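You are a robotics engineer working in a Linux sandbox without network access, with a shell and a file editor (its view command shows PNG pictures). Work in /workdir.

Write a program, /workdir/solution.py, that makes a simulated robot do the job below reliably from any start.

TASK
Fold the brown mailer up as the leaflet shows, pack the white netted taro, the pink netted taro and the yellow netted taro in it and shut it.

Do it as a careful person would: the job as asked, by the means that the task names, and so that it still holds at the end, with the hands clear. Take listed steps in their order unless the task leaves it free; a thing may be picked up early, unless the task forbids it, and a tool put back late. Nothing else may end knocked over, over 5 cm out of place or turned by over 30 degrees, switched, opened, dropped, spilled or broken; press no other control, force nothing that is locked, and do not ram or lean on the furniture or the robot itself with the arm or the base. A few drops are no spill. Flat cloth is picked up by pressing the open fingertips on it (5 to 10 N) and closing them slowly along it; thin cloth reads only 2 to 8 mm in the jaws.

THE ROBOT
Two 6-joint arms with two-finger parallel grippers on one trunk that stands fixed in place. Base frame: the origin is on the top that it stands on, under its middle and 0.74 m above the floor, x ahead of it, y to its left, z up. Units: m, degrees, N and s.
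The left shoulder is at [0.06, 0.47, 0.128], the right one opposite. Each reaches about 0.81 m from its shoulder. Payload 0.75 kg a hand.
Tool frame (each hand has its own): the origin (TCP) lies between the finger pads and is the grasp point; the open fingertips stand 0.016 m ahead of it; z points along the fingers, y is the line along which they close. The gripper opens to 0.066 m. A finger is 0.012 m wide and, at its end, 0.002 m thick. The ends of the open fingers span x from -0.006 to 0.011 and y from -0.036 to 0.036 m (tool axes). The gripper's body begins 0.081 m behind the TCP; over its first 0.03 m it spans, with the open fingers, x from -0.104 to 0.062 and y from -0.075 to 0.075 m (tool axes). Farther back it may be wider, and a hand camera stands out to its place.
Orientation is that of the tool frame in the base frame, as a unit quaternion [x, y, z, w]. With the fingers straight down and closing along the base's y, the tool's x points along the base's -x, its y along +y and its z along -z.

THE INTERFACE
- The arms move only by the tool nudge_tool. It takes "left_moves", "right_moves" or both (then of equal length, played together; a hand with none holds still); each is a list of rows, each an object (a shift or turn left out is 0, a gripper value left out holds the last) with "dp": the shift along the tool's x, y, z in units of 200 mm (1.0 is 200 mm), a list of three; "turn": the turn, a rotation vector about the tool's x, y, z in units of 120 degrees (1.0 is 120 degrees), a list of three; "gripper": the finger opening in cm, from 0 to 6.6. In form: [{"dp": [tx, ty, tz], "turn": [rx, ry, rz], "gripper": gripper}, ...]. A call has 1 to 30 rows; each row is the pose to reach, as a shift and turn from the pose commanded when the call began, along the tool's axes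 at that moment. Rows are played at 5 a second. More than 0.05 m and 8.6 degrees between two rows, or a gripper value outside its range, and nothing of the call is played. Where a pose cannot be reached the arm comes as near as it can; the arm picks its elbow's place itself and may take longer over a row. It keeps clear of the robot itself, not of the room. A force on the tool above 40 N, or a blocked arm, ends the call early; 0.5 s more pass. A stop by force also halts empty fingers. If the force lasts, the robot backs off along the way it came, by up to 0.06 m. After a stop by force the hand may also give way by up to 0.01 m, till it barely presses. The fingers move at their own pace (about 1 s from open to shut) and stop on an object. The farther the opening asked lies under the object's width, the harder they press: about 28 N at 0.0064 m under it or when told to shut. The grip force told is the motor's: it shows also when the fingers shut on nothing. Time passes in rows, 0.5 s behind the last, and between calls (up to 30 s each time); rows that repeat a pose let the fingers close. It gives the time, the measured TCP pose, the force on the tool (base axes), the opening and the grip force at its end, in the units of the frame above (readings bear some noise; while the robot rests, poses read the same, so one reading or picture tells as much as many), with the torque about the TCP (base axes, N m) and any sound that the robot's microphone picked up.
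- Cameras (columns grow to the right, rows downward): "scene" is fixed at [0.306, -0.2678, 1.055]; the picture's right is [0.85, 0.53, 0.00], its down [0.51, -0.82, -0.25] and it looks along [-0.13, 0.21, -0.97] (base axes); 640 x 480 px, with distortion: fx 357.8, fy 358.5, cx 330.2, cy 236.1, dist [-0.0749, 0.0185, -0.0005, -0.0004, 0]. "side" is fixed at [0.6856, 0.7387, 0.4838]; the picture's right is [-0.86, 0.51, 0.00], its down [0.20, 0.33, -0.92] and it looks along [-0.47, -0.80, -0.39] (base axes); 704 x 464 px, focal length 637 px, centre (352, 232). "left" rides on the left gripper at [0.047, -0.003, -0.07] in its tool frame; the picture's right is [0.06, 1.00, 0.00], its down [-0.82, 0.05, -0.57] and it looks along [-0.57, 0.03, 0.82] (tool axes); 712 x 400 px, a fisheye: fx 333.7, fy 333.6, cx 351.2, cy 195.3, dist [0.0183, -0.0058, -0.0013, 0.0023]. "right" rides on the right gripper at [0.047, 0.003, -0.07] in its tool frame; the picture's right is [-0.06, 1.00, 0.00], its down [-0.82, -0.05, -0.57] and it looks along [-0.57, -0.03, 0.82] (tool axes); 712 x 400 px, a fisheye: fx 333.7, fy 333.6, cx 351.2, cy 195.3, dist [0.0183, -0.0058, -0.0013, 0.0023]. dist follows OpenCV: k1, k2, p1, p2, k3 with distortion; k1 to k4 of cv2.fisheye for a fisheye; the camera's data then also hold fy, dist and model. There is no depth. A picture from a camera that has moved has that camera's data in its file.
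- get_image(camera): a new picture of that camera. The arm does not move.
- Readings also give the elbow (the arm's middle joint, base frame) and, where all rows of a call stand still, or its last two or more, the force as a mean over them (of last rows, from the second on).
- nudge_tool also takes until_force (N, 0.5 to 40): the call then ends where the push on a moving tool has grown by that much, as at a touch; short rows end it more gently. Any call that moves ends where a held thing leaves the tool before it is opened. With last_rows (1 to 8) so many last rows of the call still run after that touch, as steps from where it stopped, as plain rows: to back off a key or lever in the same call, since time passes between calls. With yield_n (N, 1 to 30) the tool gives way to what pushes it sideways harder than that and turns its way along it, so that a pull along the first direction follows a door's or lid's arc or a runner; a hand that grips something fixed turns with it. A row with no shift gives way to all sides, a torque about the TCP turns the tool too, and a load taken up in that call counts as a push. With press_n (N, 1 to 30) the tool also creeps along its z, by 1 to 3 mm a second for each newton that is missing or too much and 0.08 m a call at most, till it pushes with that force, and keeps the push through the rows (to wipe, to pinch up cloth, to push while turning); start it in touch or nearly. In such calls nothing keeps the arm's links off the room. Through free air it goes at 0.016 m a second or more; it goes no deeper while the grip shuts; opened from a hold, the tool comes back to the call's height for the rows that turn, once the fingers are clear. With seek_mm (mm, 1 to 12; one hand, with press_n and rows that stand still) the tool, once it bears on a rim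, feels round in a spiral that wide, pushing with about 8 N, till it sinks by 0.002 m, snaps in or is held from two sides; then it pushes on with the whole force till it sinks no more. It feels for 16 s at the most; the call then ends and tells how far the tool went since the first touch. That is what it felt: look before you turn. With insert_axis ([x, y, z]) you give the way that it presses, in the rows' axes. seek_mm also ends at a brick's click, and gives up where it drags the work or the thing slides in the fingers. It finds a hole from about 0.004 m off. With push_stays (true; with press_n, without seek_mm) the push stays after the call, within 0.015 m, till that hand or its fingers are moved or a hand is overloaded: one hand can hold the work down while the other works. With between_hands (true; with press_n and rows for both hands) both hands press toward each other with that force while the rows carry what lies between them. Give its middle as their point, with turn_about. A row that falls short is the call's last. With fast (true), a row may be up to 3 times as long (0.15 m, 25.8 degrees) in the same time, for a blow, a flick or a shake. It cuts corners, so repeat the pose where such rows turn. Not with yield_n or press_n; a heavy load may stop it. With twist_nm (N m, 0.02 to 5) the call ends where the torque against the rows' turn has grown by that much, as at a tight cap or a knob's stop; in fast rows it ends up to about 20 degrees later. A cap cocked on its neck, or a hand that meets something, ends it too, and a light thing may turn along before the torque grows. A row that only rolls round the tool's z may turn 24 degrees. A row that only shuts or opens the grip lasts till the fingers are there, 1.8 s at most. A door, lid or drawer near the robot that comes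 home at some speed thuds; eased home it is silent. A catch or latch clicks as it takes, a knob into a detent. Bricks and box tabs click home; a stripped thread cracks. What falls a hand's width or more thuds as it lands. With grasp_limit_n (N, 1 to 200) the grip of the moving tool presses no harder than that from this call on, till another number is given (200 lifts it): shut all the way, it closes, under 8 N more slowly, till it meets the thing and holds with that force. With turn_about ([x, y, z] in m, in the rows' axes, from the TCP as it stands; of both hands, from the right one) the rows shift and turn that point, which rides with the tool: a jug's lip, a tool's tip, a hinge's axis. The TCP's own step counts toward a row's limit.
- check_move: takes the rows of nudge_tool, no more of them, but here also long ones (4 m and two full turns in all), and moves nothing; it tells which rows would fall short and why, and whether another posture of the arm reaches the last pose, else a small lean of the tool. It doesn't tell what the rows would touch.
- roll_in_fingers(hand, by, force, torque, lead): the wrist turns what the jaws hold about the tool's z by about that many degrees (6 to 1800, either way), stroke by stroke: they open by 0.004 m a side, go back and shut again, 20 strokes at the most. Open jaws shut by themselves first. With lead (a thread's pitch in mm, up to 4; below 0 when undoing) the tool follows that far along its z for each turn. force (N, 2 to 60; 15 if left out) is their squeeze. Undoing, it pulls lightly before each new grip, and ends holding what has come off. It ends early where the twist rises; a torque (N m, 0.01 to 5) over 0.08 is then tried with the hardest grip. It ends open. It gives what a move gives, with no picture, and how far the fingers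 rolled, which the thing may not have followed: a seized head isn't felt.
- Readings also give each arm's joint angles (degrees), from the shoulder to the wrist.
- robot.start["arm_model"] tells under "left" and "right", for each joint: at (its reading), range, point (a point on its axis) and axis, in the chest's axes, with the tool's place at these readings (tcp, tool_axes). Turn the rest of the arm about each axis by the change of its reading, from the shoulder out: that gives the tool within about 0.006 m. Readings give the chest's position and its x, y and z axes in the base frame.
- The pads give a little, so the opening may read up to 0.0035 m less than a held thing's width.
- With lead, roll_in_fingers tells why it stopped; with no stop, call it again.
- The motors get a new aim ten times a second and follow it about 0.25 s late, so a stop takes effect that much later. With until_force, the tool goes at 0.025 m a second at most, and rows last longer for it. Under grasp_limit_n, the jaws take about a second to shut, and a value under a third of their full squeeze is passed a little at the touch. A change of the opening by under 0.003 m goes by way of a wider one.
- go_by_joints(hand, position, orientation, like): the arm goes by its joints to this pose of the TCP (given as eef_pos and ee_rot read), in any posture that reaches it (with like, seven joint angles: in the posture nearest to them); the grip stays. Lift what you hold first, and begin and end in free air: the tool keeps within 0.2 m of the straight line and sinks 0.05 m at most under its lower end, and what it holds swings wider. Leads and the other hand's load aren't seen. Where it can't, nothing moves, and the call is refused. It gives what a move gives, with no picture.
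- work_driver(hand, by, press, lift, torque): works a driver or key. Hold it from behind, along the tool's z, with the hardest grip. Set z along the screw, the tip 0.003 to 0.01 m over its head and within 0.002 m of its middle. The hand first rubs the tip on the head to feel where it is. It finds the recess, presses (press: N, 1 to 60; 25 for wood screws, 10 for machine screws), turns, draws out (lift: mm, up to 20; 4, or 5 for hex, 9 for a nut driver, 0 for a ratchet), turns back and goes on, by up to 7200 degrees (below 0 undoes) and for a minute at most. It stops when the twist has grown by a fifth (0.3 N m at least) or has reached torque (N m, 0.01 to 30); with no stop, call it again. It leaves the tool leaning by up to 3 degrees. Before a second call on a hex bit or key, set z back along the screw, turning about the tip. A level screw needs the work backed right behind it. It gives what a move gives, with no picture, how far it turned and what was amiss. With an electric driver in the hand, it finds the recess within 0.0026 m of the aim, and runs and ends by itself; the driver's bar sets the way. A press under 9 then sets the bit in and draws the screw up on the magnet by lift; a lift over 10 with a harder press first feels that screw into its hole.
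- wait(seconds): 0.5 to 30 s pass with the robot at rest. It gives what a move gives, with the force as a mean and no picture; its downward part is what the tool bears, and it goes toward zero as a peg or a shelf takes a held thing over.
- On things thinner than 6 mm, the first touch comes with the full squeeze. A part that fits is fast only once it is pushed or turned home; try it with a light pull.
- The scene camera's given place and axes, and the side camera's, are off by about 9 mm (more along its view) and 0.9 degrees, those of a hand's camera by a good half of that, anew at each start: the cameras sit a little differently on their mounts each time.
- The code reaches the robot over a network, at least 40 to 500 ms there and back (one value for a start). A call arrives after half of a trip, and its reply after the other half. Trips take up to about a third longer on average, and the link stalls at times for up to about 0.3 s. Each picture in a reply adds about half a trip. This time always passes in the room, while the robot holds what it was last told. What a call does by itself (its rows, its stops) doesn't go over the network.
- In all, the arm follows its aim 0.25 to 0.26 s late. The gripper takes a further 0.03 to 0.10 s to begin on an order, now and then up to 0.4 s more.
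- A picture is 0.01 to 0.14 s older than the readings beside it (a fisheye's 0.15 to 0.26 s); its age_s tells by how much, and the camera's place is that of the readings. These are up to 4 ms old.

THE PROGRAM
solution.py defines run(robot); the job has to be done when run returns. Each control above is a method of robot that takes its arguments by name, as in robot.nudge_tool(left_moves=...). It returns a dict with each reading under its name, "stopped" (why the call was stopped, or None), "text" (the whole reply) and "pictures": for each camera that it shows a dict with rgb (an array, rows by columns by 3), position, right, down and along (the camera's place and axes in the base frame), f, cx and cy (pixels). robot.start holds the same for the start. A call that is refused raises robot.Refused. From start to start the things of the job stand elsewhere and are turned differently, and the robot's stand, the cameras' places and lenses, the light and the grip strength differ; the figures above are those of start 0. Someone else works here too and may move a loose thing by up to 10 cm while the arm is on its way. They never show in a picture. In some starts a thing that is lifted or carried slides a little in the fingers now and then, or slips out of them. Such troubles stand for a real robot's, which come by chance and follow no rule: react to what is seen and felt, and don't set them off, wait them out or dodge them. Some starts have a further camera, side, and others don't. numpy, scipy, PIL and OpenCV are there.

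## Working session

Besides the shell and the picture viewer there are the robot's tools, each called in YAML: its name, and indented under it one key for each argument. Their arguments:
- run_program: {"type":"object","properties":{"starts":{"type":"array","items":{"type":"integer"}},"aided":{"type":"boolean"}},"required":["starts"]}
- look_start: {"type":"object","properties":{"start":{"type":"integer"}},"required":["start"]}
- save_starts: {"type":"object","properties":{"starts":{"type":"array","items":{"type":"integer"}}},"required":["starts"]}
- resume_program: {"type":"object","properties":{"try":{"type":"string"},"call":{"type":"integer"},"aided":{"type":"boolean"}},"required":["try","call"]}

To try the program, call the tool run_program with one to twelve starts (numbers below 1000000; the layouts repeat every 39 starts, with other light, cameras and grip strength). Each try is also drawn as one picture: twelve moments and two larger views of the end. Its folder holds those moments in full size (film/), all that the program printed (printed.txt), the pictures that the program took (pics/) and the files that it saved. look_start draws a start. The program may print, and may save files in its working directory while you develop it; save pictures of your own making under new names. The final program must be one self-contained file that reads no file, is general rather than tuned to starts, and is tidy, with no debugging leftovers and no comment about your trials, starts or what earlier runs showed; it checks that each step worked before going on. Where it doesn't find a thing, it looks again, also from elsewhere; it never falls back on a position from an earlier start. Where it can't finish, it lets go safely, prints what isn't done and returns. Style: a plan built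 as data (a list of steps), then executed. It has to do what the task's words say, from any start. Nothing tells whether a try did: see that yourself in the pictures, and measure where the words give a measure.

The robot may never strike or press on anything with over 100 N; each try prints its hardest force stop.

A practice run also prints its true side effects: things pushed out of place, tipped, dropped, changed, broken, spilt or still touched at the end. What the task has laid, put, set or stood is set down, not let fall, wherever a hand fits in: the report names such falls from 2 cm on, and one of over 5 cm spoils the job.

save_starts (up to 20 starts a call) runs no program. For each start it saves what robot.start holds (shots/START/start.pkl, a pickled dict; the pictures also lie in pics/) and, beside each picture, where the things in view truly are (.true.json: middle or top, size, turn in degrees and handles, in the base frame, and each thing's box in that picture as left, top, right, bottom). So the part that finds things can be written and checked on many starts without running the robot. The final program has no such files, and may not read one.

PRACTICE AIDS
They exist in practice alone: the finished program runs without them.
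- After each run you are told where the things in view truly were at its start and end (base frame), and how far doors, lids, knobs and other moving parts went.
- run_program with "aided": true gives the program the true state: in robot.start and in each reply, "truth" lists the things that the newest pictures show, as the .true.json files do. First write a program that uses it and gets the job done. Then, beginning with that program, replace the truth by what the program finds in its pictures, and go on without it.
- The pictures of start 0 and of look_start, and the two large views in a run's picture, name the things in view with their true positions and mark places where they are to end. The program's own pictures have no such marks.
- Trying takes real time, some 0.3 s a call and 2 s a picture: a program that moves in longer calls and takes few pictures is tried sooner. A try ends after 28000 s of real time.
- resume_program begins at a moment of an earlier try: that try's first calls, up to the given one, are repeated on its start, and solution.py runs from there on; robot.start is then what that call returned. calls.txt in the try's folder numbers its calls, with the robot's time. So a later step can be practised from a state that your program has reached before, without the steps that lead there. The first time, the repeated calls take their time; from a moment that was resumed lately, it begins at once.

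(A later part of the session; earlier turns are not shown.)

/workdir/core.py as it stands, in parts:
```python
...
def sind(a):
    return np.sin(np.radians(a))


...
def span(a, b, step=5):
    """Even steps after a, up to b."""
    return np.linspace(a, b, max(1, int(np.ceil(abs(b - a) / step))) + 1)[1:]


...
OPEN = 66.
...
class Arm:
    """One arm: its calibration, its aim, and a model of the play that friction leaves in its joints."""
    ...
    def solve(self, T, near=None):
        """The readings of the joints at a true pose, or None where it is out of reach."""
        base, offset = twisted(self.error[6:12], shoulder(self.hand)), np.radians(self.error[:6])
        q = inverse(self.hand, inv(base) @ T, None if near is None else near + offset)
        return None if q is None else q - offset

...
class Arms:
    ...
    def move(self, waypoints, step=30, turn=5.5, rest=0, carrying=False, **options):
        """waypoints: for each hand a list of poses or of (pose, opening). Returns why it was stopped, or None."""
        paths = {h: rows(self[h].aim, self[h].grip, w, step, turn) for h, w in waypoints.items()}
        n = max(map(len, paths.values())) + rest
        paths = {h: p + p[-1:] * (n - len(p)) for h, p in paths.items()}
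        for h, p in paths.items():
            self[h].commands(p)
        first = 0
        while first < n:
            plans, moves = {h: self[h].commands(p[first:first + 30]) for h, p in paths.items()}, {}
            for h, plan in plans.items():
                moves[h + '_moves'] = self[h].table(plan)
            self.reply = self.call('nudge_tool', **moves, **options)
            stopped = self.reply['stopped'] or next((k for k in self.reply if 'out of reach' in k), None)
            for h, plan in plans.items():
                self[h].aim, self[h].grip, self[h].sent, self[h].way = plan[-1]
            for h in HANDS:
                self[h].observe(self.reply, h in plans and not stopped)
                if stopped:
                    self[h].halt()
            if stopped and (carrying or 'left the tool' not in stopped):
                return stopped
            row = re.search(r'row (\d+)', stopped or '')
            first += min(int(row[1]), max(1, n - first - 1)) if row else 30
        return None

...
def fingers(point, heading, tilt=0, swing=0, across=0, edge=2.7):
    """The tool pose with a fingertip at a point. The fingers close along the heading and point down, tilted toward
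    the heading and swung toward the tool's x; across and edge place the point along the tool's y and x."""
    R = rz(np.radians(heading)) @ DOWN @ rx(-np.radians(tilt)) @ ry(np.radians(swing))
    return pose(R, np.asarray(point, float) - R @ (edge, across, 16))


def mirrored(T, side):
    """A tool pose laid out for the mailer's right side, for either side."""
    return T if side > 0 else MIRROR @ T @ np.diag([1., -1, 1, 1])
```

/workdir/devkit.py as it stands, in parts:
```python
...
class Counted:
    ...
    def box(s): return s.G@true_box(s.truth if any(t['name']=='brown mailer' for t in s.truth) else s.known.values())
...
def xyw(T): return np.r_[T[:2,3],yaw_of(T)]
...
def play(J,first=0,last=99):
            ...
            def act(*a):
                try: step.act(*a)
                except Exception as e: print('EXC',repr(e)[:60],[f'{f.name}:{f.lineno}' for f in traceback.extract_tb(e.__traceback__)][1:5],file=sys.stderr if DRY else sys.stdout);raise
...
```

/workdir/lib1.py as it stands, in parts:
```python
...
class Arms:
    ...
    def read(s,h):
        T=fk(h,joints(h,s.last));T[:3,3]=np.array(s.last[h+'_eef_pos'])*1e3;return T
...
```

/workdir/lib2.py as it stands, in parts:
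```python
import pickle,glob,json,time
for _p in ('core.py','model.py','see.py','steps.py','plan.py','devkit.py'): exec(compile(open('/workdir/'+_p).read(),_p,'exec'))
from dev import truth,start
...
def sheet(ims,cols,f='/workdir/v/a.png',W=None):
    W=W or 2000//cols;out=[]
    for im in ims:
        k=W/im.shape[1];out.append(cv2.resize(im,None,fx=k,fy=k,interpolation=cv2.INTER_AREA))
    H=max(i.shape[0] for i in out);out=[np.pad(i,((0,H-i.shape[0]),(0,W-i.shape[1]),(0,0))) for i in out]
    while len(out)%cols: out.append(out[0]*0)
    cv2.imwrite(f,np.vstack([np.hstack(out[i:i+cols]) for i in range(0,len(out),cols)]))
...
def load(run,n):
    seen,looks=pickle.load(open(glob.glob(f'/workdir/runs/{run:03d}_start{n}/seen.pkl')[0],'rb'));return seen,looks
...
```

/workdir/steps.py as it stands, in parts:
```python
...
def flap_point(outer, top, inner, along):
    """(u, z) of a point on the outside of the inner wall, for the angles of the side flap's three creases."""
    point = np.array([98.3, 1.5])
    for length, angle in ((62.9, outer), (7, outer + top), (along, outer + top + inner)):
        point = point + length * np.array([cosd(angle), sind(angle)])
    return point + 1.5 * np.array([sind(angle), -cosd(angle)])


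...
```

run_program:
  starts: [6,7,16,19,29,32]
  aided: true

```text
start 6: the program ran to its end; ended at 986 s after 639 calls; force stops 0; side effects: none; picture: runs/044_start6/film.png
truly, at the start (base frame, m): brown mailer middle [0.242, -0.009, 0.002], turned 87.0 degrees; white netted taro middle [0.17, -0.352, 0.017], turned 163.0 degrees; brown mailer inside top [0.238, -0.009, 0.003], turned 87.0 degrees; pink netted taro middle [0.031, -0.23, 0.017], turned 146.0 degrees; yellow netted taro middle [0.046, 0.275, 0.018], turned 176.0 degrees; brown mailer front wall middle [0.329, -0.014, 0.002], turned to 0.0 degrees (shut 90.0, open 0.0); brown mailer left front ear middle [0.321, -0.134, 0.002], turned to -0.0 degrees (shut 90.0, open 0.0); brown mailer right front ear middle [0.335, 0.105, 0.002], turned to -0.0 degrees (shut 90.0, open 0.0); brown mailer back wall middle [0.154, -0.004, 0.002], turned to -0.0 degrees (shut 90.0, open 0.0); brown mailer left outer wall middle [0.234, -0.139, 0.002], turned to -0.0 degrees (shut 90.0, open 0.0); brown mailer right outer wall middle [0.249, 0.12, 0.002], turned to -0.0 degrees (shut 90.0, open 0.0); brown mailer left wall top middle [0.232, -0.174, 0.002], turned to 0.0 degrees (shut 90.0, open 0.0); brown mailer right wall top middle [0.251, 0.155, 0.002], turned to 0.0 degrees (shut 90.0, open 0.0); brown mailer left back ear middle [0.148, -0.124, 0.002], turned to 0.0 degrees (shut 90.0, open 0.0); brown mailer right back ear middle [0.162, 0.115, 0.002], turned to 0.0 degrees (shut 90.0, open 0.0); brown mailer left inner wall middle [0.23, -0.208, 0.002], turned to 0.0 degrees (shut 90.0, open 0.0)
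truly, at the end (base frame, m): brown mailer middle [0.24, 0.002, 0.002], turned 90.0 degrees; white netted taro middle [0.17, -0.352, 0.017], turned 163.0 degrees; brown mailer inside top [0.236, 0.002, 0.003], turned 90.0 degrees; pink netted taro middle [0.081, -0.278, 0.017], turned 175.0 degrees; yellow netted taro middle [0.046, 0.275, 0.018], turned 176.0 degrees; brown mailer right lid wing middle [0.186, 0.113, 0.12], turned to 0.3 degrees (shut 90.0, open 0.0); brown mailer left lid wing middle [0.184, -0.108, 0.12], turned to -0.3 degrees (shut 90.0, open 0.0); brown mailer right wall top middle [0.24, 0.097, 0.065], turned to 81.4 degrees (shut 90.0, open 0.0); brown mailer left wall top middle [0.239, -0.093, 0.065], turned to 84.5 degrees (shut 90.0, open 0.0); brown mailer right outer wall middle [0.24, 0.101, 0.033], turned to 89.6 degrees (shut 90.0, open 0.0); brown mailer left outer wall middle [0.239, -0.096, 0.033], turned to 89.6 degrees (shut 90.0, open 0.0); brown mailer right front ear middle [0.275, 0.097, 0.034], turned to 89.5 degrees (shut 90.0, open 0.0); brown mailer right inner wall middle [0.24, 0.093, 0.035], turned to 97.9 degrees (shut 90.0, open 0.0); brown mailer right back ear middle [0.209, 0.097, 0.031], turned to 89.5 degrees (shut 90.0, open 0.0); brown mailer left front ear middle [0.274, -0.093, 0.034], turned to 89.5 degrees (shut 90.0, open 0.0); brown mailer left inner wall middle [0.239, -0.089, 0.034], turned to 94.8 degrees (shut 90.0, open 0.0)
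truly, parts that move: brown mailer front wall turns from 90 (shut) to 0 (open) degrees: 0 at the start, 0 to 145.3 on the way, 84.3 at the end; brown mailer left front ear turns from 90 (shut) to 0 (open) degrees: -0 at the start, -20.1 to 135.7 on the way, 89.5 at the end; brown mailer right front ear turns from 90 (shut) to 0 (open) degrees: -0 at the start, -20.1 to 142.3 on the way, 89.5 at the end; brown mailer back wall turns from 90 (shut) to 0 (open) degrees: -0 at the start, -0.3 to 148.6 on the way, 90.5 at the end; brown mailer left outer wall turns from 90 (shut) to 0 (open) degrees: -0 at the start, -0 to 90.4 on the way, 89.6 at the end; brown mailer right outer wall turns from 90 (shut) to 0 (open) degrees: -0 at the start, -0 to 90.3 on the way, 89.6 at the end; brown mailer left wall top turns from 90 (shut) to 0 (open) degrees: 0 at the start, 0 to 88.7 on the way, 84.5 at the end; brown mailer right wall top turns from 90 (shut) to 0 (open) degrees: 0 at the start, 0 to 91.1 on the way, 81.4 at the end
{'dwell': 8, 'squeeze': (10, 15, 20)}

start 7: the program ran to its end; ended at 1599 s after 813 calls; force stops 0; side effects: none; picture: runs/044_start7/film.png
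truly, at the start (base frame, m): brown mailer middle [0.194, 0.028, 0.002], turned 112.0 degrees; white netted taro middle [0.277, -0.233, 0.017], turned 173.0 degrees; brown mailer inside top [0.19, 0.026, 0.003], turned 112.0 degrees; pink netted taro middle [0.049, -0.259, 0.017], turned 152.0 degrees; yellow netted taro middle [0.284, 0.383, 0.018], turned 163.0 degrees; brown mailer left inner wall middle [0.268, -0.157, 0.002], turned to 0.0 degrees (shut 90.0, open 0.0); brown mailer left wall top middle [0.255, -0.125, 0.002], turned to 0.0 degrees (shut 90.0, open 0.0); brown mailer left front ear middle [0.319, -0.051, 0.002], turned to -0.0 degrees (shut 90.0, open 0.0); brown mailer front wall middle [0.275, 0.06, 0.002], turned to 0.0 degrees (shut 90.0, open 0.0); brown mailer left outer wall middle [0.242, -0.093, 0.002], turned to -0.0 degrees (shut 90.0, open 0.0); brown mailer right front ear middle [0.23, 0.171, 0.002], turned to -0.0 degrees (shut 90.0, open 0.0); brown mailer left back ear middle [0.158, -0.116, 0.002], turned to 0.0 degrees (shut 90.0, open 0.0); brown mailer right outer wall middle [0.145, 0.149, 0.002], turned to -0.0 degrees (shut 90.0, open 0.0); brown mailer right wall top middle [0.133, 0.181, 0.002], turned to 0.0 degrees (shut 90.0, open 0.0); brown mailer right inner wall middle [0.12, 0.213, 0.002], turned to 0.0 degrees (shut 90.0, open 0.0); brown mailer back wall middle [0.112, -0.005, 0.002], turned to -0.0 degrees (shut 90.0, open 0.0)
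truly, at the end (base frame, m): brown mailer middle [0.248, -0.002, 0.002], turned 90.0 degrees; white netted taro middle [0.262, -0.492, 0.017], turned 179.0 degrees; brown mailer inside top [0.244, -0.002, 0.003], turned 90.0 degrees; pink netted taro middle [0.049, -0.259, 0.017], turned 152.0 degrees; yellow netted taro middle [0.005, 0.277, 0.018], turned -179.0 degrees; brown mailer left lid wing middle [0.192, -0.113, 0.12], turned to 0.4 degrees (shut 90.0, open 0.0); brown mailer right lid wing middle [0.192, 0.108, 0.12], turned to 0.3 degrees (shut 90.0, open 0.0); brown mailer right wall top middle [0.248, 0.093, 0.065], turned to 83.2 degrees (shut 90.0, open 0.0); brown mailer left wall top middle [0.248, -0.098, 0.065], turned to 84.4 degrees (shut 90.0, open 0.0); brown mailer right outer wall middle [0.248, 0.096, 0.033], turned to 89.6 degrees (shut 90.0, open 0.0); brown mailer left outer wall middle [0.248, -0.101, 0.033], turned to 89.6 degrees (shut 90.0, open 0.0); brown mailer right front ear middle [0.282, 0.093, 0.034], turned to 89.5 degrees (shut 90.0, open 0.0); brown mailer left front ear middle [0.282, -0.097, 0.034], turned to 89.5 degrees (shut 90.0, open 0.0); brown mailer right inner wall middle [0.248, 0.089, 0.034], turned to 96.1 degrees (shut 90.0, open 0.0); brown mailer left inner wall middle [0.248, -0.094, 0.034], turned to 94.9 degrees (shut 90.0, open 0.0); brown mailer right back ear middle [0.216, 0.093, 0.032], turned to 89.5 degrees (shut 90.0, open 0.0)
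truly, parts that move: brown mailer left inner wall turns from 90 (shut) to 0 (open) degrees: 0 at the start, 0 to 110 on the way, 94.9 at the end; brown mailer left wall top turns from 90 (shut) to 0 (open) degrees: 0 at the start, 0 to 93.2 on the way, 84.4 at the end; brown mailer left front ear turns from 90 (shut) to 0 (open) degrees: -0 at the start, -20.9 to 137.4 on the way, 89.5 at the end; brown mailer front wall turns from 90 (shut) to 0 (open) degrees: 0 at the start, 0 to 145.5 on the way, 85.2 at the end; brown mailer left outer wall turns from 90 (shut) to 0 (open) degrees: -0 at the start, -0 to 90.4 on the way, 89.6 at the end; brown mailer right front ear turns from 90 (shut) to 0 (open) degrees: -0 at the start, -20.9 to 142.7 on the way, 89.5 at the end; brown mailer left back ear turns from 90 (shut) to 0 (open) degrees: 0 at the start, -29.8 to 140.9 on the way, 89.5 at the end; brown mailer right outer wall turns from 90 (shut) to 0 (open) degrees: -0 at the start, -0.1 to 90.4 on the way, 89.6 at the end
{'dwell': 8, 'squeeze': (15, 8, 20)}

start 16: the program ran to its end; ended at 1697 s after 1034 calls; force stops 2, the hardest at 40 N; side effects: taro box on the floor; netted white on the floor; picture: runs/044_start16/film.png
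truly, at the start (base frame, m): brown mailer middle [0.17, -0.066, 0.002], turned 78.0 degrees; white netted taro middle [0.219, -0.407, 0.017], turned 147.0 degrees; brown mailer inside top [0.166, -0.065, 0.003], turned 78.0 degrees; pink netted taro middle [0.005, -0.288, 0.017], turned 165.0 degrees; yellow netted taro middle [0.016, 0.196, 0.018], turned -164.0 degrees; brown mailer left front ear middle [0.23, -0.201, 0.002], turned to -0.0 degrees (shut 90.0, open 0.0); brown mailer left inner wall middle [0.129, -0.261, 0.002], turned to 0.0 degrees (shut 90.0, open 0.0); brown mailer left wall top middle [0.136, -0.227, 0.002], turned to 0.0 degrees (shut 90.0, open 0.0); brown mailer left outer wall middle [0.143, -0.193, 0.002], turned to -0.0 degrees (shut 90.0, open 0.0)
truly, at the end (base frame, m): brown mailer middle [0.413, 0.229, -0.66], turned 121.0 degrees; white netted taro middle [1.093, 0.271, -0.723], turned 25.0 degrees; brown mailer inside top [0.415, 0.23, -0.657], turned 121.0 degrees; pink netted taro middle [0.224, -0.004, 0.017], turned -10.0 degrees; yellow netted taro middle [0.252, 0.05, 0.018], turned 177.0 degrees
truly, parts that move: brown mailer left front ear turns from 90 (shut) to 0 (open) degrees: -0 at the start, -20.1 to 138.6 on the way, 89.5 at the end; brown mailer left inner wall turns from 90 (shut) to 0 (open) degrees: 0 at the start, -1.7 to 109.8 on the way, 86.2 at the end; brown mailer left wall top turns from 90 (shut) to 0 (open) degrees: 0 at the start, -2 to 95.1 on the way, 94.9 at the end; brown mailer left outer wall turns from 90 (shut) to 0 (open) degrees: -0 at the start, -0.1 to 90.4 on the way, 89.6 at the end; brown mailer right inner wall turns from 90 (shut) to 0 (open) degrees: 0 at the start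, -0.1 to 106.8 on the way, 96.1 at the end; brown mailer right wall top turns from 90 (shut) to 0 (open) degrees: 0 at the start, 0 to 97 on the way, 83.2 at the end; brown mailer right outer wall turns from 90 (shut) to 0 (open) degrees: -0 at the start, -0.1 to 90.4 on the way, 89.5 at the end; brown mailer right back ear turns from 90 (shut) to 0 (open) degrees: 0 at the start, -33.3 to 139.4 on the way, 89.5 at the end
{'dwell': 0.5, 'squeeze': (10, 15, 20)}

start 19: the program ran to its end; ended at 810 s after 531 calls; force stops 0; side effects: taro box lid is still touched; taro box left inner is still touched; picture: runs/044_start19/film.png
truly, at the start (base frame, m): brown mailer middle [0.211, 0.009, 0.002], turned 110.0 degrees; white netted taro middle [0.28, -0.223, 0.017], turned -164.0 degrees; brown mailer inside top [0.207, 0.007, 0.003], turned 110.0 degrees; pink netted taro middle [0.005, -0.225, 0.017], turned 168.0 degrees; yellow netted taro middle [0.169, 0.331, 0.018], turned -155.0 degrees; brown mailer right front ear middle [0.252, 0.151, 0.002], turned to -0.0 degrees (shut 90.0, open 0.0); brown mailer front wall middle [0.293, 0.038, 0.002], turned to -0.0 degrees (shut 90.0, open 0.0); brown mailer left inner wall middle [0.279, -0.179, 0.002], turned to -0.0 degrees (shut 90.0, open 0.0); brown mailer right outer wall middle [0.167, 0.131, 0.002], turned to 0.0 degrees (shut 90.0, open 0.0); brown mailer left wall top middle [0.267, -0.147, 0.002], turned to -0.0 degrees (shut 90.0, open 0.0); brown mailer left outer wall middle [0.255, -0.114, 0.002], turned to -0.0 degrees (shut 90.0, open 0.0); brown mailer right wall top middle [0.155, 0.164, 0.002], turned to -0.0 degrees (shut 90.0, open 0.0); brown mailer left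 front ear middle [0.333, -0.075, 0.002], turned to -0.0 degrees (shut 90.0, open 0.0); brown mailer right inner wall middle [0.143, 0.196, 0.002], turned to -0.0 degrees (shut 90.0, open 0.0); brown mailer left back ear middle [0.17, -0.134, 0.002], turned to 0.0 degrees (shut 90.0, open 0.0); brown mailer right back ear middle [0.089, 0.092, 0.002], turned to 0.0 degrees (shut 90.0, open 0.0)
truly, at the end (base frame, m): brown mailer middle [0.253, 0.023, 0.006], turned 92.0 degrees; white netted taro middle [0.088, -0.278, 0.017], turned 165.0 degrees; brown mailer inside top [0.249, 0.023, 0.008], turned 92.0 degrees; pink netted taro middle [0.002, -0.275, 0.017], turned 169.0 degrees; yellow netted taro middle [0.169, 0.331, 0.018], turned -155.0 degrees; brown mailer left wall top middle [0.256, -0.076, 0.067], turned to 33.7 degrees (shut 90.0, open 0.0); brown mailer tuck flap middle [0.206, 0.012, 0.206], turned to -1.2 degrees (shut 90.0, open 0.0); brown mailer left outer wall middle [0.257, -0.077, 0.033], turned to 90.4 degrees (shut 90.0, open 0.0); brown mailer left inner wall middle [0.256, -0.053, 0.093], turned to 11.1 degrees (shut 90.0, open 0.0); brown mailer left front ear middle [0.292, -0.072, 0.035], turned to 90.6 degrees (shut 90.0, open 0.0); brown mailer lid middle [0.201, 0.015, 0.124], turned to 2.7 degrees (shut 90.0, open 0.0); brown mailer left back ear middle [0.225, -0.074, 0.031], turned to 90.9 degrees (shut 90.0, open 0.0); brown mailer left lid wing middle [0.205, -0.095, 0.119], turned to -0.2 degrees (shut 90.0, open 0.0); brown mailer right lid wing middle [0.197, 0.125, 0.129], turned to 0.2 degrees (shut 90.0, open 0.0); brown mailer front wall middle [0.313, 0.024, 0.037], turned to 82.9 degrees (shut 90.0, open 0.0);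 brown mailer back wall middle [0.197, 0.019, 0.038], turned to 90.9 degrees (shut 90.0, open 0.0)
truly, parts that move: brown mailer right front ear turns from 90 (shut) to 0 (open) degrees: -0 at the start, -20.6 to 138 on the way, 81.7 at the end; brown mailer front wall turns from 90 (shut) to 0 (open) degrees: -0 at the start, -0 to 145.4 on the way, 82.9 at the end; brown mailer left inner wall turns from 90 (shut) to 0 (open) degrees: -0 at the start, -0 to 12.3 on the way, 11.1 at the end; brown mailer right outer wall turns from 90 (shut) to 0 (open) degrees: 0 at the start, -0.1 to 2.6 on the way, 0.3 at the end; brown mailer left wall top turns from 90 (shut) to 0 (open) degrees: -0 at the start, -0 to 33.7 on the way, 33.7 at the end; brown mailer left outer wall turns from 90 (shut) to 0 (open) degrees: -0 at the start, -0 to 90.5 on the way, 90.4 at the end; brown mailer right wall top turns from 90 (shut) to 0 (open) degrees: -0 at the start, -0 to 1.4 on the way, 1 at the end; brown mailer left front ear turns from 90 (shut) to 0 (open) degrees: -0 at the start, -20.6 to 142 on the way, 90.6 at the end
{'dwell': 8, 'squeeze': (10, 15, 20)}

start 29: the program ran to its end; ended at 332 s after 270 calls; force stops 0; side effects: none; picture: runs/044_start29/film.png
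truly, at the start (base frame, m): brown mailer middle [0.208, 0.131, 0.002], turned 62.0 degrees; white netted taro middle [0.141, -0.241, 0.017], turned 179.0 degrees; brown mailer inside top [0.205, 0.133, 0.003], turned 62.0 degrees; pink netted taro middle [0.029, -0.135, 0.017], turned 165.0 degrees; yellow netted taro middle [0.309, 0.372, 0.018], turned -165.0 degrees; brown mailer left front ear middle [0.228, -0.015, 0.002], turned to -0.0 degrees (shut 90.0, open 0.0); brown mailer front wall middle [0.286, 0.09, 0.002], turned to 0.0 degrees (shut 90.0, open 0.0); brown mailer left outer wall middle [0.147, 0.017, 0.002], turned to -0.0 degrees (shut 90.0, open 0.0); brown mailer left wall top middle [0.13, -0.014, 0.002], turned to 0.0 degrees (shut 90.0, open 0.0); brown mailer left inner wall middle [0.114, -0.044, 0.002], turned to 0.0 degrees (shut 90.0, open 0.0); brown mailer right front ear middle [0.341, 0.196, 0.002], turned to -0.0 degrees (shut 90.0, open 0.0); brown mailer right inner wall middle [0.303, 0.307, 0.002], turned to 0.0 degrees (shut 90.0, open 0.0); brown mailer left back ear middle [0.075, 0.067, 0.002], turned to 0.0 degrees (shut 90.0, open 0.0); brown mailer back wall middle [0.131, 0.173, 0.002], turned to -0.0 degrees (shut 90.0, open 0.0); brown mailer right wall top middle [0.286, 0.277, 0.002], turned to 0.0 degrees (shut 90.0, open 0.0); brown mailer right outer wall middle [0.27, 0.246, 0.002], turned to -0.0 degrees (shut 90.0, open 0.0)
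truly, at the end (base frame, m): brown mailer middle [0.352, 0.001, 0.002], turned 89.0 degrees; white netted taro middle [0.084, -0.28, 0.017], turned 173.0 degrees; brown mailer inside top [0.348, 0.001, 0.003], turned 89.0 degrees; pink netted taro middle [0.001, -0.278, 0.017], turned 165.0 degrees; yellow netted taro middle [0.255, 0.49, 0.018], turned 177.0 degrees; brown mailer right inner wall middle [0.355, 0.2, 0.002], turned to -0.0 degrees (shut 90.0, open 0.0); brown mailer left inner wall middle [0.348, -0.198, 0.002], turned to 0.0 degrees (shut 90.0, open 0.0); brown mailer right wall top middle [0.354, 0.166, 0.002], turned to 0.6 degrees (shut 90.0, open 0.0); brown mailer left wall top middle [0.349, -0.164, 0.002], turned to 0.4 degrees (shut 90.0, open 0.0); brown mailer right back ear middle [0.267, 0.122, 0.002], turned to 0.1 degrees (shut 90.0, open 0.0); brown mailer left back ear middle [0.263, -0.117, 0.002], turned to 0.1 degrees (shut 90.0, open 0.0); brown mailer right outer wall middle [0.354, 0.131, 0.002], turned to -0.0 degrees (shut 90.0, open 0.0); brown mailer left outer wall middle [0.349, -0.129, 0.002], turned to -0.0 degrees (shut 90.0, open 0.0); brown mailer right lid wing middle [0.179, 0.114, 0.002], turned to 0.1 degrees (shut 90.0, open 0.0); brown mailer left lid wing middle [0.175, -0.106, 0.002], turned to 0.0 degrees (shut 90.0, open 0.0); brown mailer left front ear middle [0.436, -0.121, 0.002], turned to 0.1 degrees (shut 90.0, open 0.0)
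truly, parts that move: brown mailer left front ear turns from 90 (shut) to 0 (open) degrees: -0 at the start, -0.1 to 0.1 on the way, 0.1 at the end; brown mailer front wall turns from 90 (shut) to 0 (open) degrees: 0 at the start, 0 to 0 on the way, 0 at the end; brown mailer left outer wall turns from 90 (shut) to 0 (open) degrees: -0 at the start, -0 to -0 on the way, -0 at the end; brown mailer left wall top turns from 90 (shut) to 0 (open) degrees: 0 at the start, 0 to 0.4 on the way, 0.4 at the end; brown mailer left inner wall turns from 90 (shut) to 0 (open) degrees: 0 at the start, 0 to 0 on the way, 0 at the end; brown mailer right front ear turns from 90 (shut) to 0 (open) degrees: -0 at the start, -0 to 0.1 on the way, 0.1 at the end; brown mailer right inner wall turns from 90 (shut) to 0 (open) degrees: 0 at the start, 0 to 0 on the way, -0 at the end; brown mailer left back ear turns from 90 (shut) to 0 (open) degrees: 0 at the start, 0 to 0.1 on the way, 0.1 at the end
{'dwell': 8, 'squeeze': (15, 8, 20)}

start 32: the program ran to its end; ended at 886 s after 527 calls; force stops 0; side effects: taro box lid is still touched; taro box left inner is still touched; picture: runs/044_start32/film.png
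truly, at the start (base frame, m): brown mailer middle [0.171, 0.049, 0.002], turned 62.0 degrees; white netted taro middle [0.177, -0.212, 0.017], turned 153.0 degrees; brown mailer inside top [0.168, 0.05, 0.003], turned 62.0 degrees; pink netted taro middle [0.003, -0.231, 0.017], turned 162.0 degrees; yellow netted taro middle [0.208, 0.268, 0.018], turned -135.0 degrees; brown mailer right front ear middle [0.304, 0.113, 0.002], turned to -0.0 degrees (shut 90.0, open 0.0); brown mailer left front ear middle [0.191, -0.098, 0.002], turned to -0.0 degrees (shut 90.0, open 0.0); brown mailer front wall middle [0.248, 0.007, 0.002], turned to 0.0 degrees (shut 90.0, open 0.0); brown mailer right wall top middle [0.249, 0.194, 0.002], turned to 0.0 degrees (shut 90.0, open 0.0); brown mailer right outer wall middle [0.232, 0.163, 0.002], turned to -0.0 degrees (shut 90.0, open 0.0); brown mailer right inner wall middle [0.265, 0.224, 0.002], turned to 0.0 degrees (shut 90.0, open 0.0); brown mailer right back ear middle [0.151, 0.195, 0.002], turned to 0.0 degrees (shut 90.0, open 0.0); brown mailer left outer wall middle [0.11, -0.066, 0.002], turned to -0.0 degrees (shut 90.0, open 0.0); brown mailer left wall top middle [0.093, -0.097, 0.002], turned to 0.0 degrees (shut 90.0, open 0.0); brown mailer left inner wall middle [0.077, -0.127, 0.002], turned to 0.0 degrees (shut 90.0, open 0.0); brown mailer back wall middle [0.093, 0.09, 0.002], turned to -0.0 degrees (shut 90.0, open 0.0)
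truly, at the end (base frame, m): brown mailer middle [0.253, 0.0, 0.005], turned 89.0 degrees; white netted taro middle [0.084, -0.28, 0.017], turned 176.0 degrees; brown mailer inside top [0.249, 0.0, 0.006], turned 89.0 degrees; pink netted taro middle [0.001, -0.28, 0.017], turned 173.0 degrees; yellow netted taro middle [0.261, 0.486, 0.018], turned 178.0 degrees; brown mailer left wall top middle [0.252, -0.097, 0.067], turned to 42.4 degrees (shut 90.0, open 0.0); brown mailer tuck flap middle [0.205, -0.006, 0.205], turned to -0.9 degrees (shut 90.0, open 0.0); brown mailer left outer wall middle [0.252, -0.099, 0.033], turned to 90.5 degrees (shut 90.0, open 0.0); brown mailer left inner wall middle [0.252, -0.071, 0.089], turned to 10.8 degrees (shut 90.0, open 0.0); brown mailer left front ear middle [0.288, -0.096, 0.035], turned to 90.9 degrees (shut 90.0, open 0.0); brown mailer left back ear middle [0.221, -0.094, 0.031], turned to 92.2 degrees (shut 90.0, open 0.0); brown mailer lid middle [0.201, -0.003, 0.123], turned to 2.2 degrees (shut 90.0, open 0.0); brown mailer left lid wing middle [0.199, -0.113, 0.119], turned to -0.3 degrees (shut 90.0, open 0.0); brown mailer right lid wing middle [0.202, 0.107, 0.127], turned to 0.3 degrees (shut 90.0, open 0.0); brown mailer front wall middle [0.314, -0.001, 0.036], turned to 82.3 degrees (shut 90.0, open 0.0); brown mailer back wall middle [0.197, 0.0, 0.037], turned to 91.0 degrees (shut 90.0, open 0.0)
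truly, parts that move: brown mailer right front ear turns from 90 (shut) to 0 (open) degrees: -0 at the start, -21.9 to 141.9 on the way, 84.2 at the end; brown mailer left front ear turns from 90 (shut) to 0 (open) degrees: -0 at the start, -21.9 to 141.3 on the way, 90.9 at the end; brown mailer front wall turns from 90 (shut) to 0 (open) degrees: 0 at the start, 0 to 145.9 on the way, 82.3 at the end; brown mailer right wall top turns from 90 (shut) to 0 (open) degrees: 0 at the start, 0 to 1.9 on the way, 0.9 at the end; brown mailer right outer wall turns from 90 (shut) to 0 (open) degrees: -0 at the start, -0 to 2.3 on the way, 0.5 at the end; brown mailer right inner wall turns from 90 (shut) to 0 (open) degrees: 0 at the start, 0 to 1 on the way, 0.8 at the end; brown mailer right back ear turns from 90 (shut) to 0 (open) degrees: 0 at the start, -32 to 139.5 on the way, 82.8 at the end; brown mailer left outer wall turns from 90 (shut) to 0 (open) degrees: -0 at the start, -0 to 90.5 on the way, 90.5 at the end
{'dwell': 0.5, 'squeeze': (10, 15, 20)}
```

```bash
cd /workdir && cat > lg.py <<'EOF'
"""lg.py RUN [START] [first] [last]: troubles of all starts, or part of one log"""
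import sys,glob,re
run=int(sys.argv[1])
if len(sys.argv)==2:
    for f in sorted(glob.glob(f'runs/{run:03d}_start*/log.txt')):
        print('--',f.split('/')[1]);k=''
        for l in open(f):
            if l.startswith('=='): k=l.split()[1]
            elif re.match('Trouble|GAVE|CRASH|END|ALL',l) or 'stopped' in l and 'left the tool' not in l: print(' ',k,re.sub('Trouble in ".*?": ','',l.strip())[:230])
else:
    a=int(sys.argv[3]) if len(sys.argv)>3 else 0;b=int(sys.argv[4]) if len(sys.argv)>4 else a if len(sys.argv)>3 else 99;k=0
    for l in open(f'runs/{run:03d}_start{sys.argv[2]}/log.txt'):
        if l.startswith('=='): k=int(l.split()[1])
        if a<=k<=b: print(l.rstrip()[:170])
EOF
python lg.py 44; python lg.py 44 29 7 8; python lg.py 44 6 16 18
```

```text
-- 044_start16
  7 #174 stopped stopped in row 4 (right hand): the force on the tool passed its limit at 40 N (the readings are from after the
  7 EXC Failed('a move was stopped: stopped in row 4 (right hand): t ['drag:1031', 'go:285']
  7 a move was stopped: stopped in row 4 (right hand): the force on the tool passed its limit at 40 N (the readings are from after the stop); the commanded pose is now the measured one
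  16 #481 stopped stopped in row 30 (right hand): the arm was blocked; the commanded pose is now the measured one
  16 EXC Failed('a move was stopped: stopped in row 30 (right hand):  ['roll_side:1178', 'go:285']
  16 a move was stopped: stopped in row 30 (right hand): the arm was blocked; the commanded pose is now the measured one
  16 row 1 steps farther than a row can; nothing moved
  19 #861 stopped stopped in row 24 (right hand): the force on the tool passed its limit at 40 N (the readings are from after th
  19 EXC Failed('a move was stopped: stopped in row 24 (right hand):  ['pack:1012', 'set_down:969', 'go:285']
  19 a move was stopped: stopped in row 24 (right hand): the force on the tool passed its limit at 40 N (the readings are from after the stop); the commanded pose is now the measured one
  19 the mailer does not look as it should
  19 the mailer does not look as it should
  20 the mailer does not look as it should
  21 the left hand did not get hold of the card
  21 the mailer does not look as it should
  21 the left hand did not get hold of the card
  21 the mailer does not look as it should
  21 the left hand did not get hold of the card
  21 the mailer does not look as it should
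  21 the left hand did not get hold of the card
  21 the mailer does not look as it should
  21 GAVE UP 21
  21 END {'fe-': 90, 'i-': 86, 't-': 95, 'o-': 90, 'i+': 96, 't+': 83, 'o+': 90, 'be+': 90, 'fe+': 90, 'w+': 2, 'front': 86, 'be-': 90, 'back': 85, 'lid': 28, 'w-': 2, 'tuck': 1} ['(-314 -605 -96)', '(-102 282 -131)', '(-71 230 56)']
-- 044_start19
  16 row 1 steps farther than a row can; nothing moved
  16 row 1 steps farther than a row can; nothing moved
  16 the right arm cannot follow the move from [343.  20. 146.]
  16 row 1 steps farther than a row can; nothing moved
  16 the right arm cannot follow the move from [344.  18. 146.]
  16 row 1 steps farther than a row can; nothing moved
  16 the mailer does not look as it should
  16 the right arm cannot follow the move from [344.  18. 146.]
  16 row 1 steps farther than a row can; nothing moved
  17 row 1 steps farther than a row can; nothing moved
  17 row 1 steps farther than a row can; nothing moved
  17 row 1 steps farther than a row can; nothing moved
  17 row 1 steps farther than a row can; nothing moved
  17 row 1 steps farther than a row can; nothing moved
  17 row 1 steps farther than a row can; nothing moved
  17 row 1 steps farther than a row can; nothing moved
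  17 row 1 steps farther than a row can; nothing moved
  17 GAVE UP 17
  17 END {'fe+': 82, 'front': 83, 'i-': 11, 'o+': 0, 't-': 34, 'o-': 90, 't+': 1, 'fe-': 91, 'i+': 0, 'be-': 91, 'be+': 84, 'w-': 0, 'back': 91, 'lid': 3, 'w+': 0, 'tuck': -1} ['(-295 175 73)', '(-289 261 77)', '(311 73 113)']
-- 044_start29
  8 the right arm cannot follow the move from [ 451. -139.  178.]
  8 the right arm cannot follow the move from [ 451. -139.  178.]
  8 the right arm cannot follow the move from [ 451. -139.  178.]
  8 the right arm cannot follow the move from [ 451. -139.  178.]
  8 GAVE UP 8
  8 END {'fe-': 0, 'front': 0, 'o-': 0, 't-': 0, 'i-': 0, 'fe+': 0, 'i+': 0, 'be-': 0, 'back': 0, 't+': 1, 'o+': 0, 'be+': 0, 'w+': 0, 'lid': 0, 'tuck': 0, 'w-': 0} ['(-285 263 84)', '(-284 346 76)', '(487 104 88)']
-- 044_start32
  16 row 1 steps farther than a row can; nothing moved
  16 row 1 steps farther than a row can; nothing moved
  16 row 1 steps farther than a row can; nothing moved
  16 row 1 steps farther than a row can; nothing moved
  16 row 1 steps farther than a row can; nothing moved
  16 row 1 steps farther than a row can; nothing moved
  16 the mailer does not look as it should
  16 row 1 steps farther than a row can; nothing moved
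  16 row 1 steps farther than a row can; nothing moved
  17 row 1 steps farther than a row can; nothing moved
  17 row 1 steps farther than a row can; nothing moved
  17 row 1 steps farther than a row can; nothing moved
  17 row 1 steps farther than a row can; nothing moved
  17 row 1 steps farther than a row can; nothing moved
  17 row 1 steps farther than a row can; nothing moved
  17 row 1 steps farther than a row can; nothing moved
  17 row 1 steps farther than a row can; nothing moved
  17 GAVE UP 17
  17 END {'fe+': 84, 'fe-': 91, 'front': 82, 't+': 1, 'o+': 0, 'i+': 1, 'be+': 83, 'o-': 90, 't-': 42, 'i-': 11, 'back': 91, 'w+': 0, 'lid': 2, 'tuck': -1, 'be-': 92, 'w-': 0} ['(-282 166 87)', '(-284 249 84)', '(486 -2 89)']
-- 044_start6
  18 a taro is out of reach
  18 a taro is out of reach
  18 a taro is out of reach
  18 a taro is out of reach
  18 GAVE UP 18
  18 END {'front': 84, 'fe-': 90, 'fe+': 90, 'back': 90, 'o-': 90, 'o+': 90, 't-': 84, 't+': 81, 'be-': 90, 'be+': 90, 'i-': 95, 'i+': 98, 'w+': 0, 'lid': 1, 'w-': 0, 'tuck': 0} ['(-354 68 73)', '(-281 157 85)', '(272 195 86)']
-- 044_start7
  18 the left arm cannot follow the move from [339. 130. 273.]
  18 the left arm cannot follow the move from [339. 130. 273.]
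  18 the left arm cannot follow the move from [339. 130. 273.]
  18 the left arm cannot follow the move from [339. 130. 273.]
  18 GAVE UP 18
  18 END {'i-': 95, 't-': 84, 'fe-': 90, 'front': 85, 'o-': 90, 'fe+': 90, 'be-': 90, 'o+': 90, 't+': 83, 'i+': 96, 'back': 90, 'w-': 0, 'be+': 90, 'lid': 1, 'w+': 0, 'tuck': 0} ['(-490 -14 89)', '(-257 199 62)', '(279 243 91)']
== 7 slide the mailer to the table's edge
[dragged #209] d(21 34 -12) |e(-2 -1 6) F(5 4 9) g8 |e(13 10 6) F(-1 8 7) g8
[look (323 19 79) #223] d(-1 1 -0)
[dragged #232] d(10 7 -5) |e(2 -5 6) F(6 5 8) g9 |e(10 11 6) F(-3 9 10) g8
[look (352 1 89) #246] d(-1 1 -0)
== 8 fold up the front wall
EXC Failed('the right arm cannot follow the move from [ 451. -13 ['raise_front:1048', 'enter:331']
Trouble in "fold up the front wall": the right arm cannot follow the move from [ 451. -139.  178.]
[look (352 1 89) #252] d(-1 1 -0)
EXC Failed('the right arm cannot follow the move from [ 451. -13 ['raise_front:1048', 'enter:331']
Trouble in "fold up the front wall": the right arm cannot follow the move from [ 451. -139.  178.]
[look (352 1 89) #258] d(-1 1 -0)
EXC Failed('the right arm cannot follow the move from [ 451. -13 ['raise_front:1048', 'enter:331']
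Trouble in "fold up the front wall": the right arm cannot follow the move from [ 451. -139.  178.]
[look (352 1 89) #264] d(-1 1 -0)
EXC Failed('the right arm cannot follow the move from [ 451. -13 ['raise_front:1048', 'enter:331']
Trouble in "fold up the front wall": the right arm cannot follow the move from [ 451. -139.  178.]
[look (352 1 89) #270] d(-1 1 -0)
GAVE UP 8
END {'fe-': 0, 'front': 0, 'o-': 0, 't-': 0, 'i-': 0, 'fe+': 0, 'i+': 0, 'be-': 0, 'back': 0, 't+': 1, 'o+': 0, 'be+': 0, 'w+': 0, 'lid': 0, 'tuck': 0, 'w-': 0} ['(-285 2
== 16 roll over and lock the right side wall
[look (243 3 91) #412] d(1 6 0) back=92
[under #419] d(5 5 0) t8 |e(-1 -0 -1) F(-4 3 2) g0
[dwelt #424] d(2 2 0) front=84 fe-=89 o-=89 t-=89 be-=89 i-=66 |e(4 3 -4) F(-3 1 0) g35
[rolled #426] d(1 1 0) t-=70 i-=107 |e(2 2 2) F(8 -3 -0) g12
[squeezed #429] d(1 2 0) t-=75 |e(1 2 1) F(3 2 6) g8
[stroke #432] d(1 2 0) |e(1 2 4) F(0 4 13) g8
[stroke #435] d(1 1 0) t-=80 i-=101 |e(1 2 6) F(2 3 18) g9
   #436 heard: click, click
[stroke #438] d(1 1 0) |e(1 1 8) F(-1 4 22) g9
[opened #442] d(0 1 0) |e(-5 -5 -4) F(-5 3 0) g30
[seat #451] d(0 1 0) t-=83 i-=96 |e(2 1 6) F(0 -2 12) g0
[look (248 3 91) !i-+13 #468] d(1 6 -0)
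== 17 roll over and lock the left side wall
[look (249 3 92) !i-+13 #480] d(1 6 0)
[under #485] d(-4 6 -0) t9 |e(2 -1 -1) F(4 2 2) g0
[dwelt #490] d(1 3 -0) fe+=89 o+=89 t+=91 be+=90 i+=64 |e(-2 2 -4) F(2 1 2) g34
[rolled #492] d(2 3 -0) t+=70 i+=106 |e(-1 2 2) F(-8 -3 -2) g13
[squeezed #495] d(2 3 -1) t+=74 |e(0 1 1) F(5 5 6) g9
[stroke #498] d(1 3 -1) t+=77 |e(-0 1 3) F(4 6 15) g9
[stroke #501] d(1 3 -1) t+=80 i+=100 |e(-0 0 6) F(5 4 18) g9
[stroke #504] d(0 2 -1) |e(-0 0 9) F(4 4 23) g9
[stroke #507] d(0 2 -1) |e(-0 -0 11) F(7 6 26) g9
[squeezed #513] d(3 2 -0) |e(2 -1 0) F(2 0 0) g8
[stroke #516] d(1 2 -1) |e(0 -2 2) F(1 -1 5) g8
[stroke #519] d(1 2 -1) |e(-0 -2 5) F(3 0 10) g8
[stroke #522] d(0 2 -1) |e(-0 -2 7) F(4 0 16) g8
[stroke #525] d(0 2 -1) |e(-1 -2 10) F(6 2 21) g8
[squeezed #531] d(1 1 -1) t1 |e(0 -0 1) F(-5 -3 0) g8
[stroke #534] d(1 2 -1) |e(0 -1 3) F(4 1 6) g8
[stroke #537] d(1 2 -1) |e(0 -1 6) F(5 2 14) g8
[stroke #540] d(1 2 -1) |e(-0 -1 9) F(4 1 18) g8
[stroke #543] d(0 2 -1) |e(-1 -1 12) F(6 1 22) g8
[opened #548] d(1 2 -1) i+=98 |e(1 0 -1) F(4 3 0) g30
[look (253 3 91) !i-+12 #563] d(1 6 -0)
== 18 pack the white taro
[look (240 2 90) !i-+13 #583] d(1 6 -0)
EXC Failed('a taro is out of reach') ['pack:1007', 'pick:939', 'grip_for:932']
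Trouble in "pack the white taro": a taro is out of reach
[look (240 2 90) !i-+13 #597] d(1 6 -0)
EXC Failed('a taro is out of reach') ['pack:1007', 'pick:939', 'grip_for:932']
Trouble in "pack the white taro": a taro is out of reach
[look (240 2 90) !i-+13 #611] d(2 6 -0)
EXC Failed('a taro is out of reach') ['pack:1007', 'pick:939', 'grip_for:932']
Trouble in "pack the white taro": a taro is out of reach
[look (240 2 90) !i-+13 #625] d(1 6 -0)
EXC Failed('a taro is out of reach') ['pack:1007', 'pick:939', 'grip_for:932']
Trouble in "pack the white taro": a taro is out of reach
[look (240 2 90) !i-+13 !i++7 #639] d(1 6 -0)
GAVE UP 18
END {'front': 84, 'fe-': 90, 'fe+': 90, 'back': 90, 'o-': 90, 'o+': 90, 't-': 84, 't+': 81, 'be-': 90, 'be+': 90, 'i-': 95, 'i+': 98, 'w+': 0, 'lid': 1, 'w-': 0, 'tuck': 
```

```bash
cd /workdir && python lg.py 44 6 0 15 | grep -E "survey|look" | cut -c1-70 | head -12; python lg.py 44 19 16 | head -8; grep -n -E "^ ?(42[0-9]|43[0-9])\b" runs/044_start19/calls.txt | cut -c1-150 | head -0; python lg.py 44 16 7 | head -8;  python lg.py 44 16 16 | head -8; python lg.py 44 16 18 19 | head -24
```

```text
[look (242 -9 87) #72] d(1 7 0)
[look (242 -9 87) #80] d(1 6 0)
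[look (242 -9 87) #88] d(1 6 0)
[look (242 -9 87) #96] d(1 6 0)
[look (242 -9 87) #132] d(1 6 0)
[look (297 -0 89) #155] d(1 6 -0)
[look (296 1 90) #176] d(1 6 -0) front=79
[look (294 -3 91) #203] d(1 6 -0) front=87 fe-=-8 fe+=-8
[look (242 5 91) !be-+17 #249] d(1 6 -0) back=88 be-=-15 be+=-7
[look (243 9 91) !be-+17 #261] d(1 7 -0)
[look (245 8 91) !be-+17 !be+-7 #284] d(2 7 0) be+=84
[look (246 9 91) !be-+17 #296] d(1 7 0)
== 16 roll over and lock the right side wall
[look (252 1 90) #460] d(2 -2 -0) t1 back=91
[under #468] d(7 -1 1) t9 |e(-1 -1 -0) F(-3 4 1) g0
EXC Refused('row 1 steps farther than a row can; nothing moved') ['roll_side:1178', 'go:283', 'move:268', 'call:246']
Trouble in "roll over and lock the right side wall": row 1 steps farther than a row can; nothing moved
Trouble in "roll over and lock the right side wall": row 1 steps farther than a row can; nothing moved
[look (241 52 112) !front-5 !i--16 !t--15 !o-+10 !be--8 !lid-3 #478] d(18 -6 -1) t6 i-=12 t-=14 o-=57 be-=89 w-=-6 lid=6
EXC Failed('the right arm cannot follow the move from [343.  20. ['roll_side:1149', 'centre:882', 'hold_front:861', 'enter:331']
== 7 slide the mailer to the table's edge
   #174 stopped stopped in row 4 (right hand): the force on the tool passed its limit at 40 N (the readings are from after the
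EXC Failed('a move was stopped: stopped in row 4 (right hand): t ['drag:1031', 'go:285']
Trouble in "slide the mailer to the table's edge": a move was stopped: stopped in row 4 (right hand): the force on the tool passed its limit at 40 N (the readings are fro
[look (172 -59 79) #196] d(-0 2 0)
[dragged #205] d(0 8 -1) |e(-1 -6 6) F(-3 -4 1) g8 |e(3 7 7) F(-10 9 18) g8
[look (252 -1 91) #219] d(1 3 0)
== 16 roll over and lock the right side wall
[look (246 6 91) #473] d(1 3 0) back=92
[under #479] d(5 1 1) t8 |e(-2 -0 -2) F(-2 3 2) g0
   #481 stopped stopped in row 30 (right hand): the arm was blocked; the commanded pose is now the measured one
EXC Failed('a move was stopped: stopped in row 30 (right hand):  ['roll_side:1178', 'go:285']
Trouble in "roll over and lock the right side wall": a move was stopped: stopped in row 30 (right hand): the arm was blocked; the commanded pose is now the measured one
[look (255 41 88) #503] d(0 4 0) o-=31 front=81 back=89
[look (245 3 90) #523] d(1 2 0)
== 18 pack the white taro
[look (242 2 91) !i-+8 !t+-7 #807] d(0 2 0)
   white 0.89 err(1 1 2)
   white 0.86 err(1 1 2)
[gripped 22 #822] d(0 2 0) |e(-2 -1 1) F(-0 -2 0) g38
[down #827] d(0 2 0) |e(-0 -1 3) F(5 -5 10) g38
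   white 0.93 err(-0 0 1)
[look (245 3 91) !i-+8 !t+-8 #841] d(0 2 0)
== 19 pack the pink taro
   pink 0.96 err(1 0 9)
   pink 0.96 err(1 0 9)
[gripped 22 #859] d(0 2 0) |e(-0 -0 -1) F(-3 -2 -0) g38
   #861 stopped stopped in row 24 (right hand): the force on the tool passed its limit at 40 N (the readings are from after th
EXC Failed('a move was stopped: stopped in row 24 (right hand):  ['pack:1012', 'set_down:969', 'go:285']
Trouble in "pack the pink taro": a move was stopped: stopped in row 24 (right hand): the force on the tool passed its limit at 40 N (the readings are from after the stop)
Trouble in "pack the pink taro": the mailer does not look as it should
   pink 0.95 err(1 1 7)
   pink 0.97 err(1 1 13)
[gripped 22 #897] d(173 -16 41) i-=85 t-=95 lid=16 w-=13 |e(1 -0 -1) F(-2 -1 -1) g38
[down #904] d(174 -18 43) w-=2 |e(0 -2 2) F(1 -0 1) g38
   pink 0.94 err(4 2 1)
Trouble in "pack the pink taro": the mailer does not look as it should
```

```bash
cd /workdir && sed -n '468,473p' runs/044_start19/calls.txt | cut -c1-260; echo; grep -n "check_move" runs/044_start6/calls.txt | sed -n '8,10p' | cut -c1-260; python - <<'EOF'
import cv2,glob,numpy as np
from lib2 import *
seen,looks=load(44,19)
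L=[l for l in looks if l['n']==478][0]
ims=[cv2.imdecode(seen[i]['png'],1)[...,::-1] for i in L['views']]
fs=sorted(glob.glob('runs/044_start16/film/*'));print([f.split('/')[-1] for f in fs][:20])
sheet(ims,3,W=600)
EOF
```

```text
468 724.1 s get_image
469 725.9 s nudge_tool
470 732.6 s nudge_tool
471 734.1 s wait
472 734.2 s get_image
473 735.6 s wait

591:591 954.1 s check_move
600:600 962.5 s check_move
601:601 962.7 s check_move
['00_0s.png', '01_751s.png', '02_943s.png', '03_1090s.png', '04_1195s.png', '05_1255s.png', '06_1322s.png', '07_1387s.png', '08_1493s.png', '09_1580s.png', '10_1636s.png', '11_1697s.png']
```

View /workdir/v/a.png

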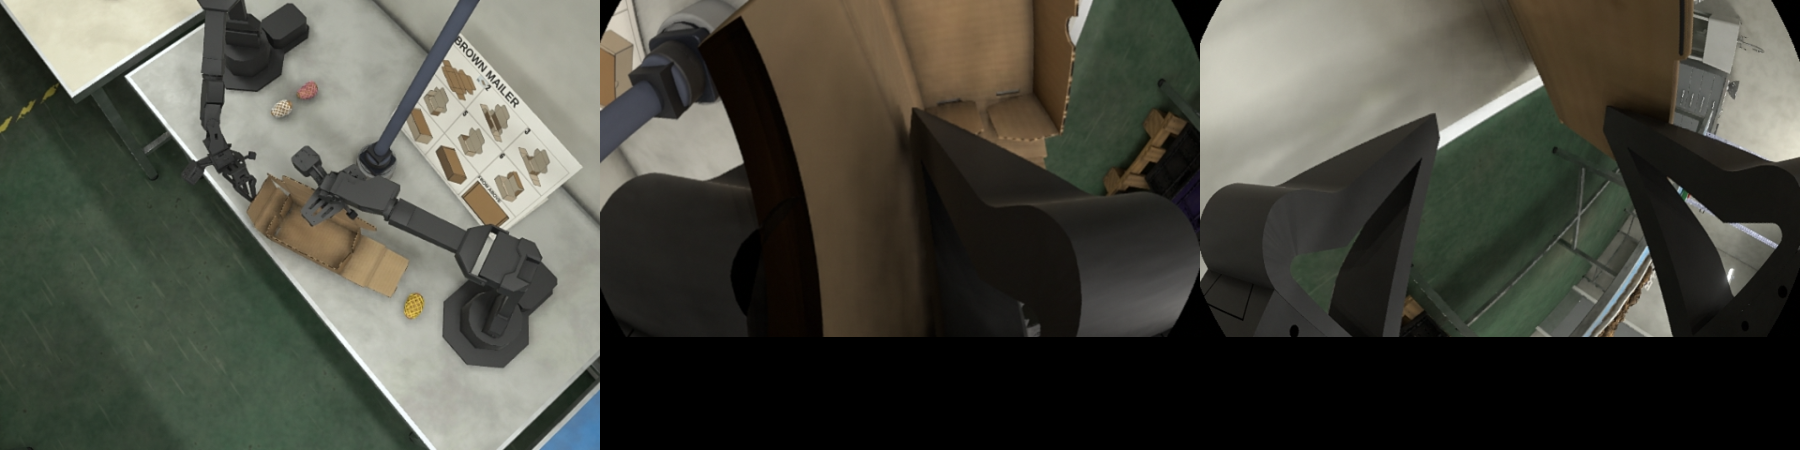

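```bash
cd /workdir && python - <<'EOF'
s=open('devkit.py').read()
s=s.replace("try: step.act(*a)","try: getattr(Job,step.act.__name__.strip('_2'))(*a)")
open('devkit.py','w').write(s)
EOF
cat > t21.py <<'EOF'
from lib2 import *
for n in (6,19,32,16):
    S=pickle.load(open(f'runs/044_start{n}/mark_15.pkl','rb'))
    A=Arm.__new__(Arm);A.__dict__.update(S['arm']['right']);box=S['job']['box'];print(n,xyw(box),A.error[:6])
    def tip(point, slope, opening=0, finger=-1): return box@mirrored(fingers((point[0], -16, point[1]), 0, slope - 90, 0, finger * opening / 2),-1), opening
    def roll(total):
        top = np.interp(total, (20, 100, 150, 175), (10, 85, 85, 72))
        point = flap_point(90, top, total - top, np.interp(total, (20, 105, 145), (38, 42, 54)))
        slope = np.interp(total, (20, 60, 100, 150), (50, 46, 58, 90))
        return tip(point, slope, min(OPEN, (np.interp(total, (130, 170), (104, 101.5)) - point[0]) / sind(slope)))
    way = [tip((255, 90), 40), tip((255, 20), 40), tip((208, 20), 40)]
    rise = [tip(flap_point(a, 10, 10, 38), np.interp(a, (20, 60), (40, 50)), np.interp(a, (45, 90), (0, OPEN))) for a in span(5, 90, 5)] + [roll(a) for a in span(20, 180, 8)]
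    q=A.read;o=[]
    for T,_ in way+rise: q=A.solve(T,q);o.append(np.degrees(q))
    o=np.array(o);print(np.round(o[[0,2,5,10,14,16,19,24,29,36]]).astype(int).T)
    if n==19: break
EOF
python t21.py
```

```text
6 [249.12   3.6   90.85] [ 0.92  0.07  0.2  -3.2  -2.98 -2.  ]
[[ 12  24  27  35  41  43  45  47  52  60]
 [-11   5   0  -5  -4  -2   1   6  11  24]
 [ 54  55  52  44  38  37  35  34  27   4]
 [ 68  89  84  65  55  54  55  69  42   3]
 [ 59  48  47  43  41  40  38  34  35  64]
 [-28 -48 -37  -8   6   8   9  -3  24  63]]
19 [247.12   1.96  90.06] [ 0.76  0.55  0.03 -2.27 -1.01  0.95]
[[ 13  25  28  36  42  43  46  48  52  61]
 [-12   5   0  -5  -4  -3   0   6  11  24]
 [ 55  56  53  45  39  37  35  34  27   4]
 [ 68  90  84  64  54  53  54  68  41   2]
 [ 56  45  44  40  38  37  35  31  32  62]
 [-31 -52 -40 -10   4   6   7  -6  23  60]]
```

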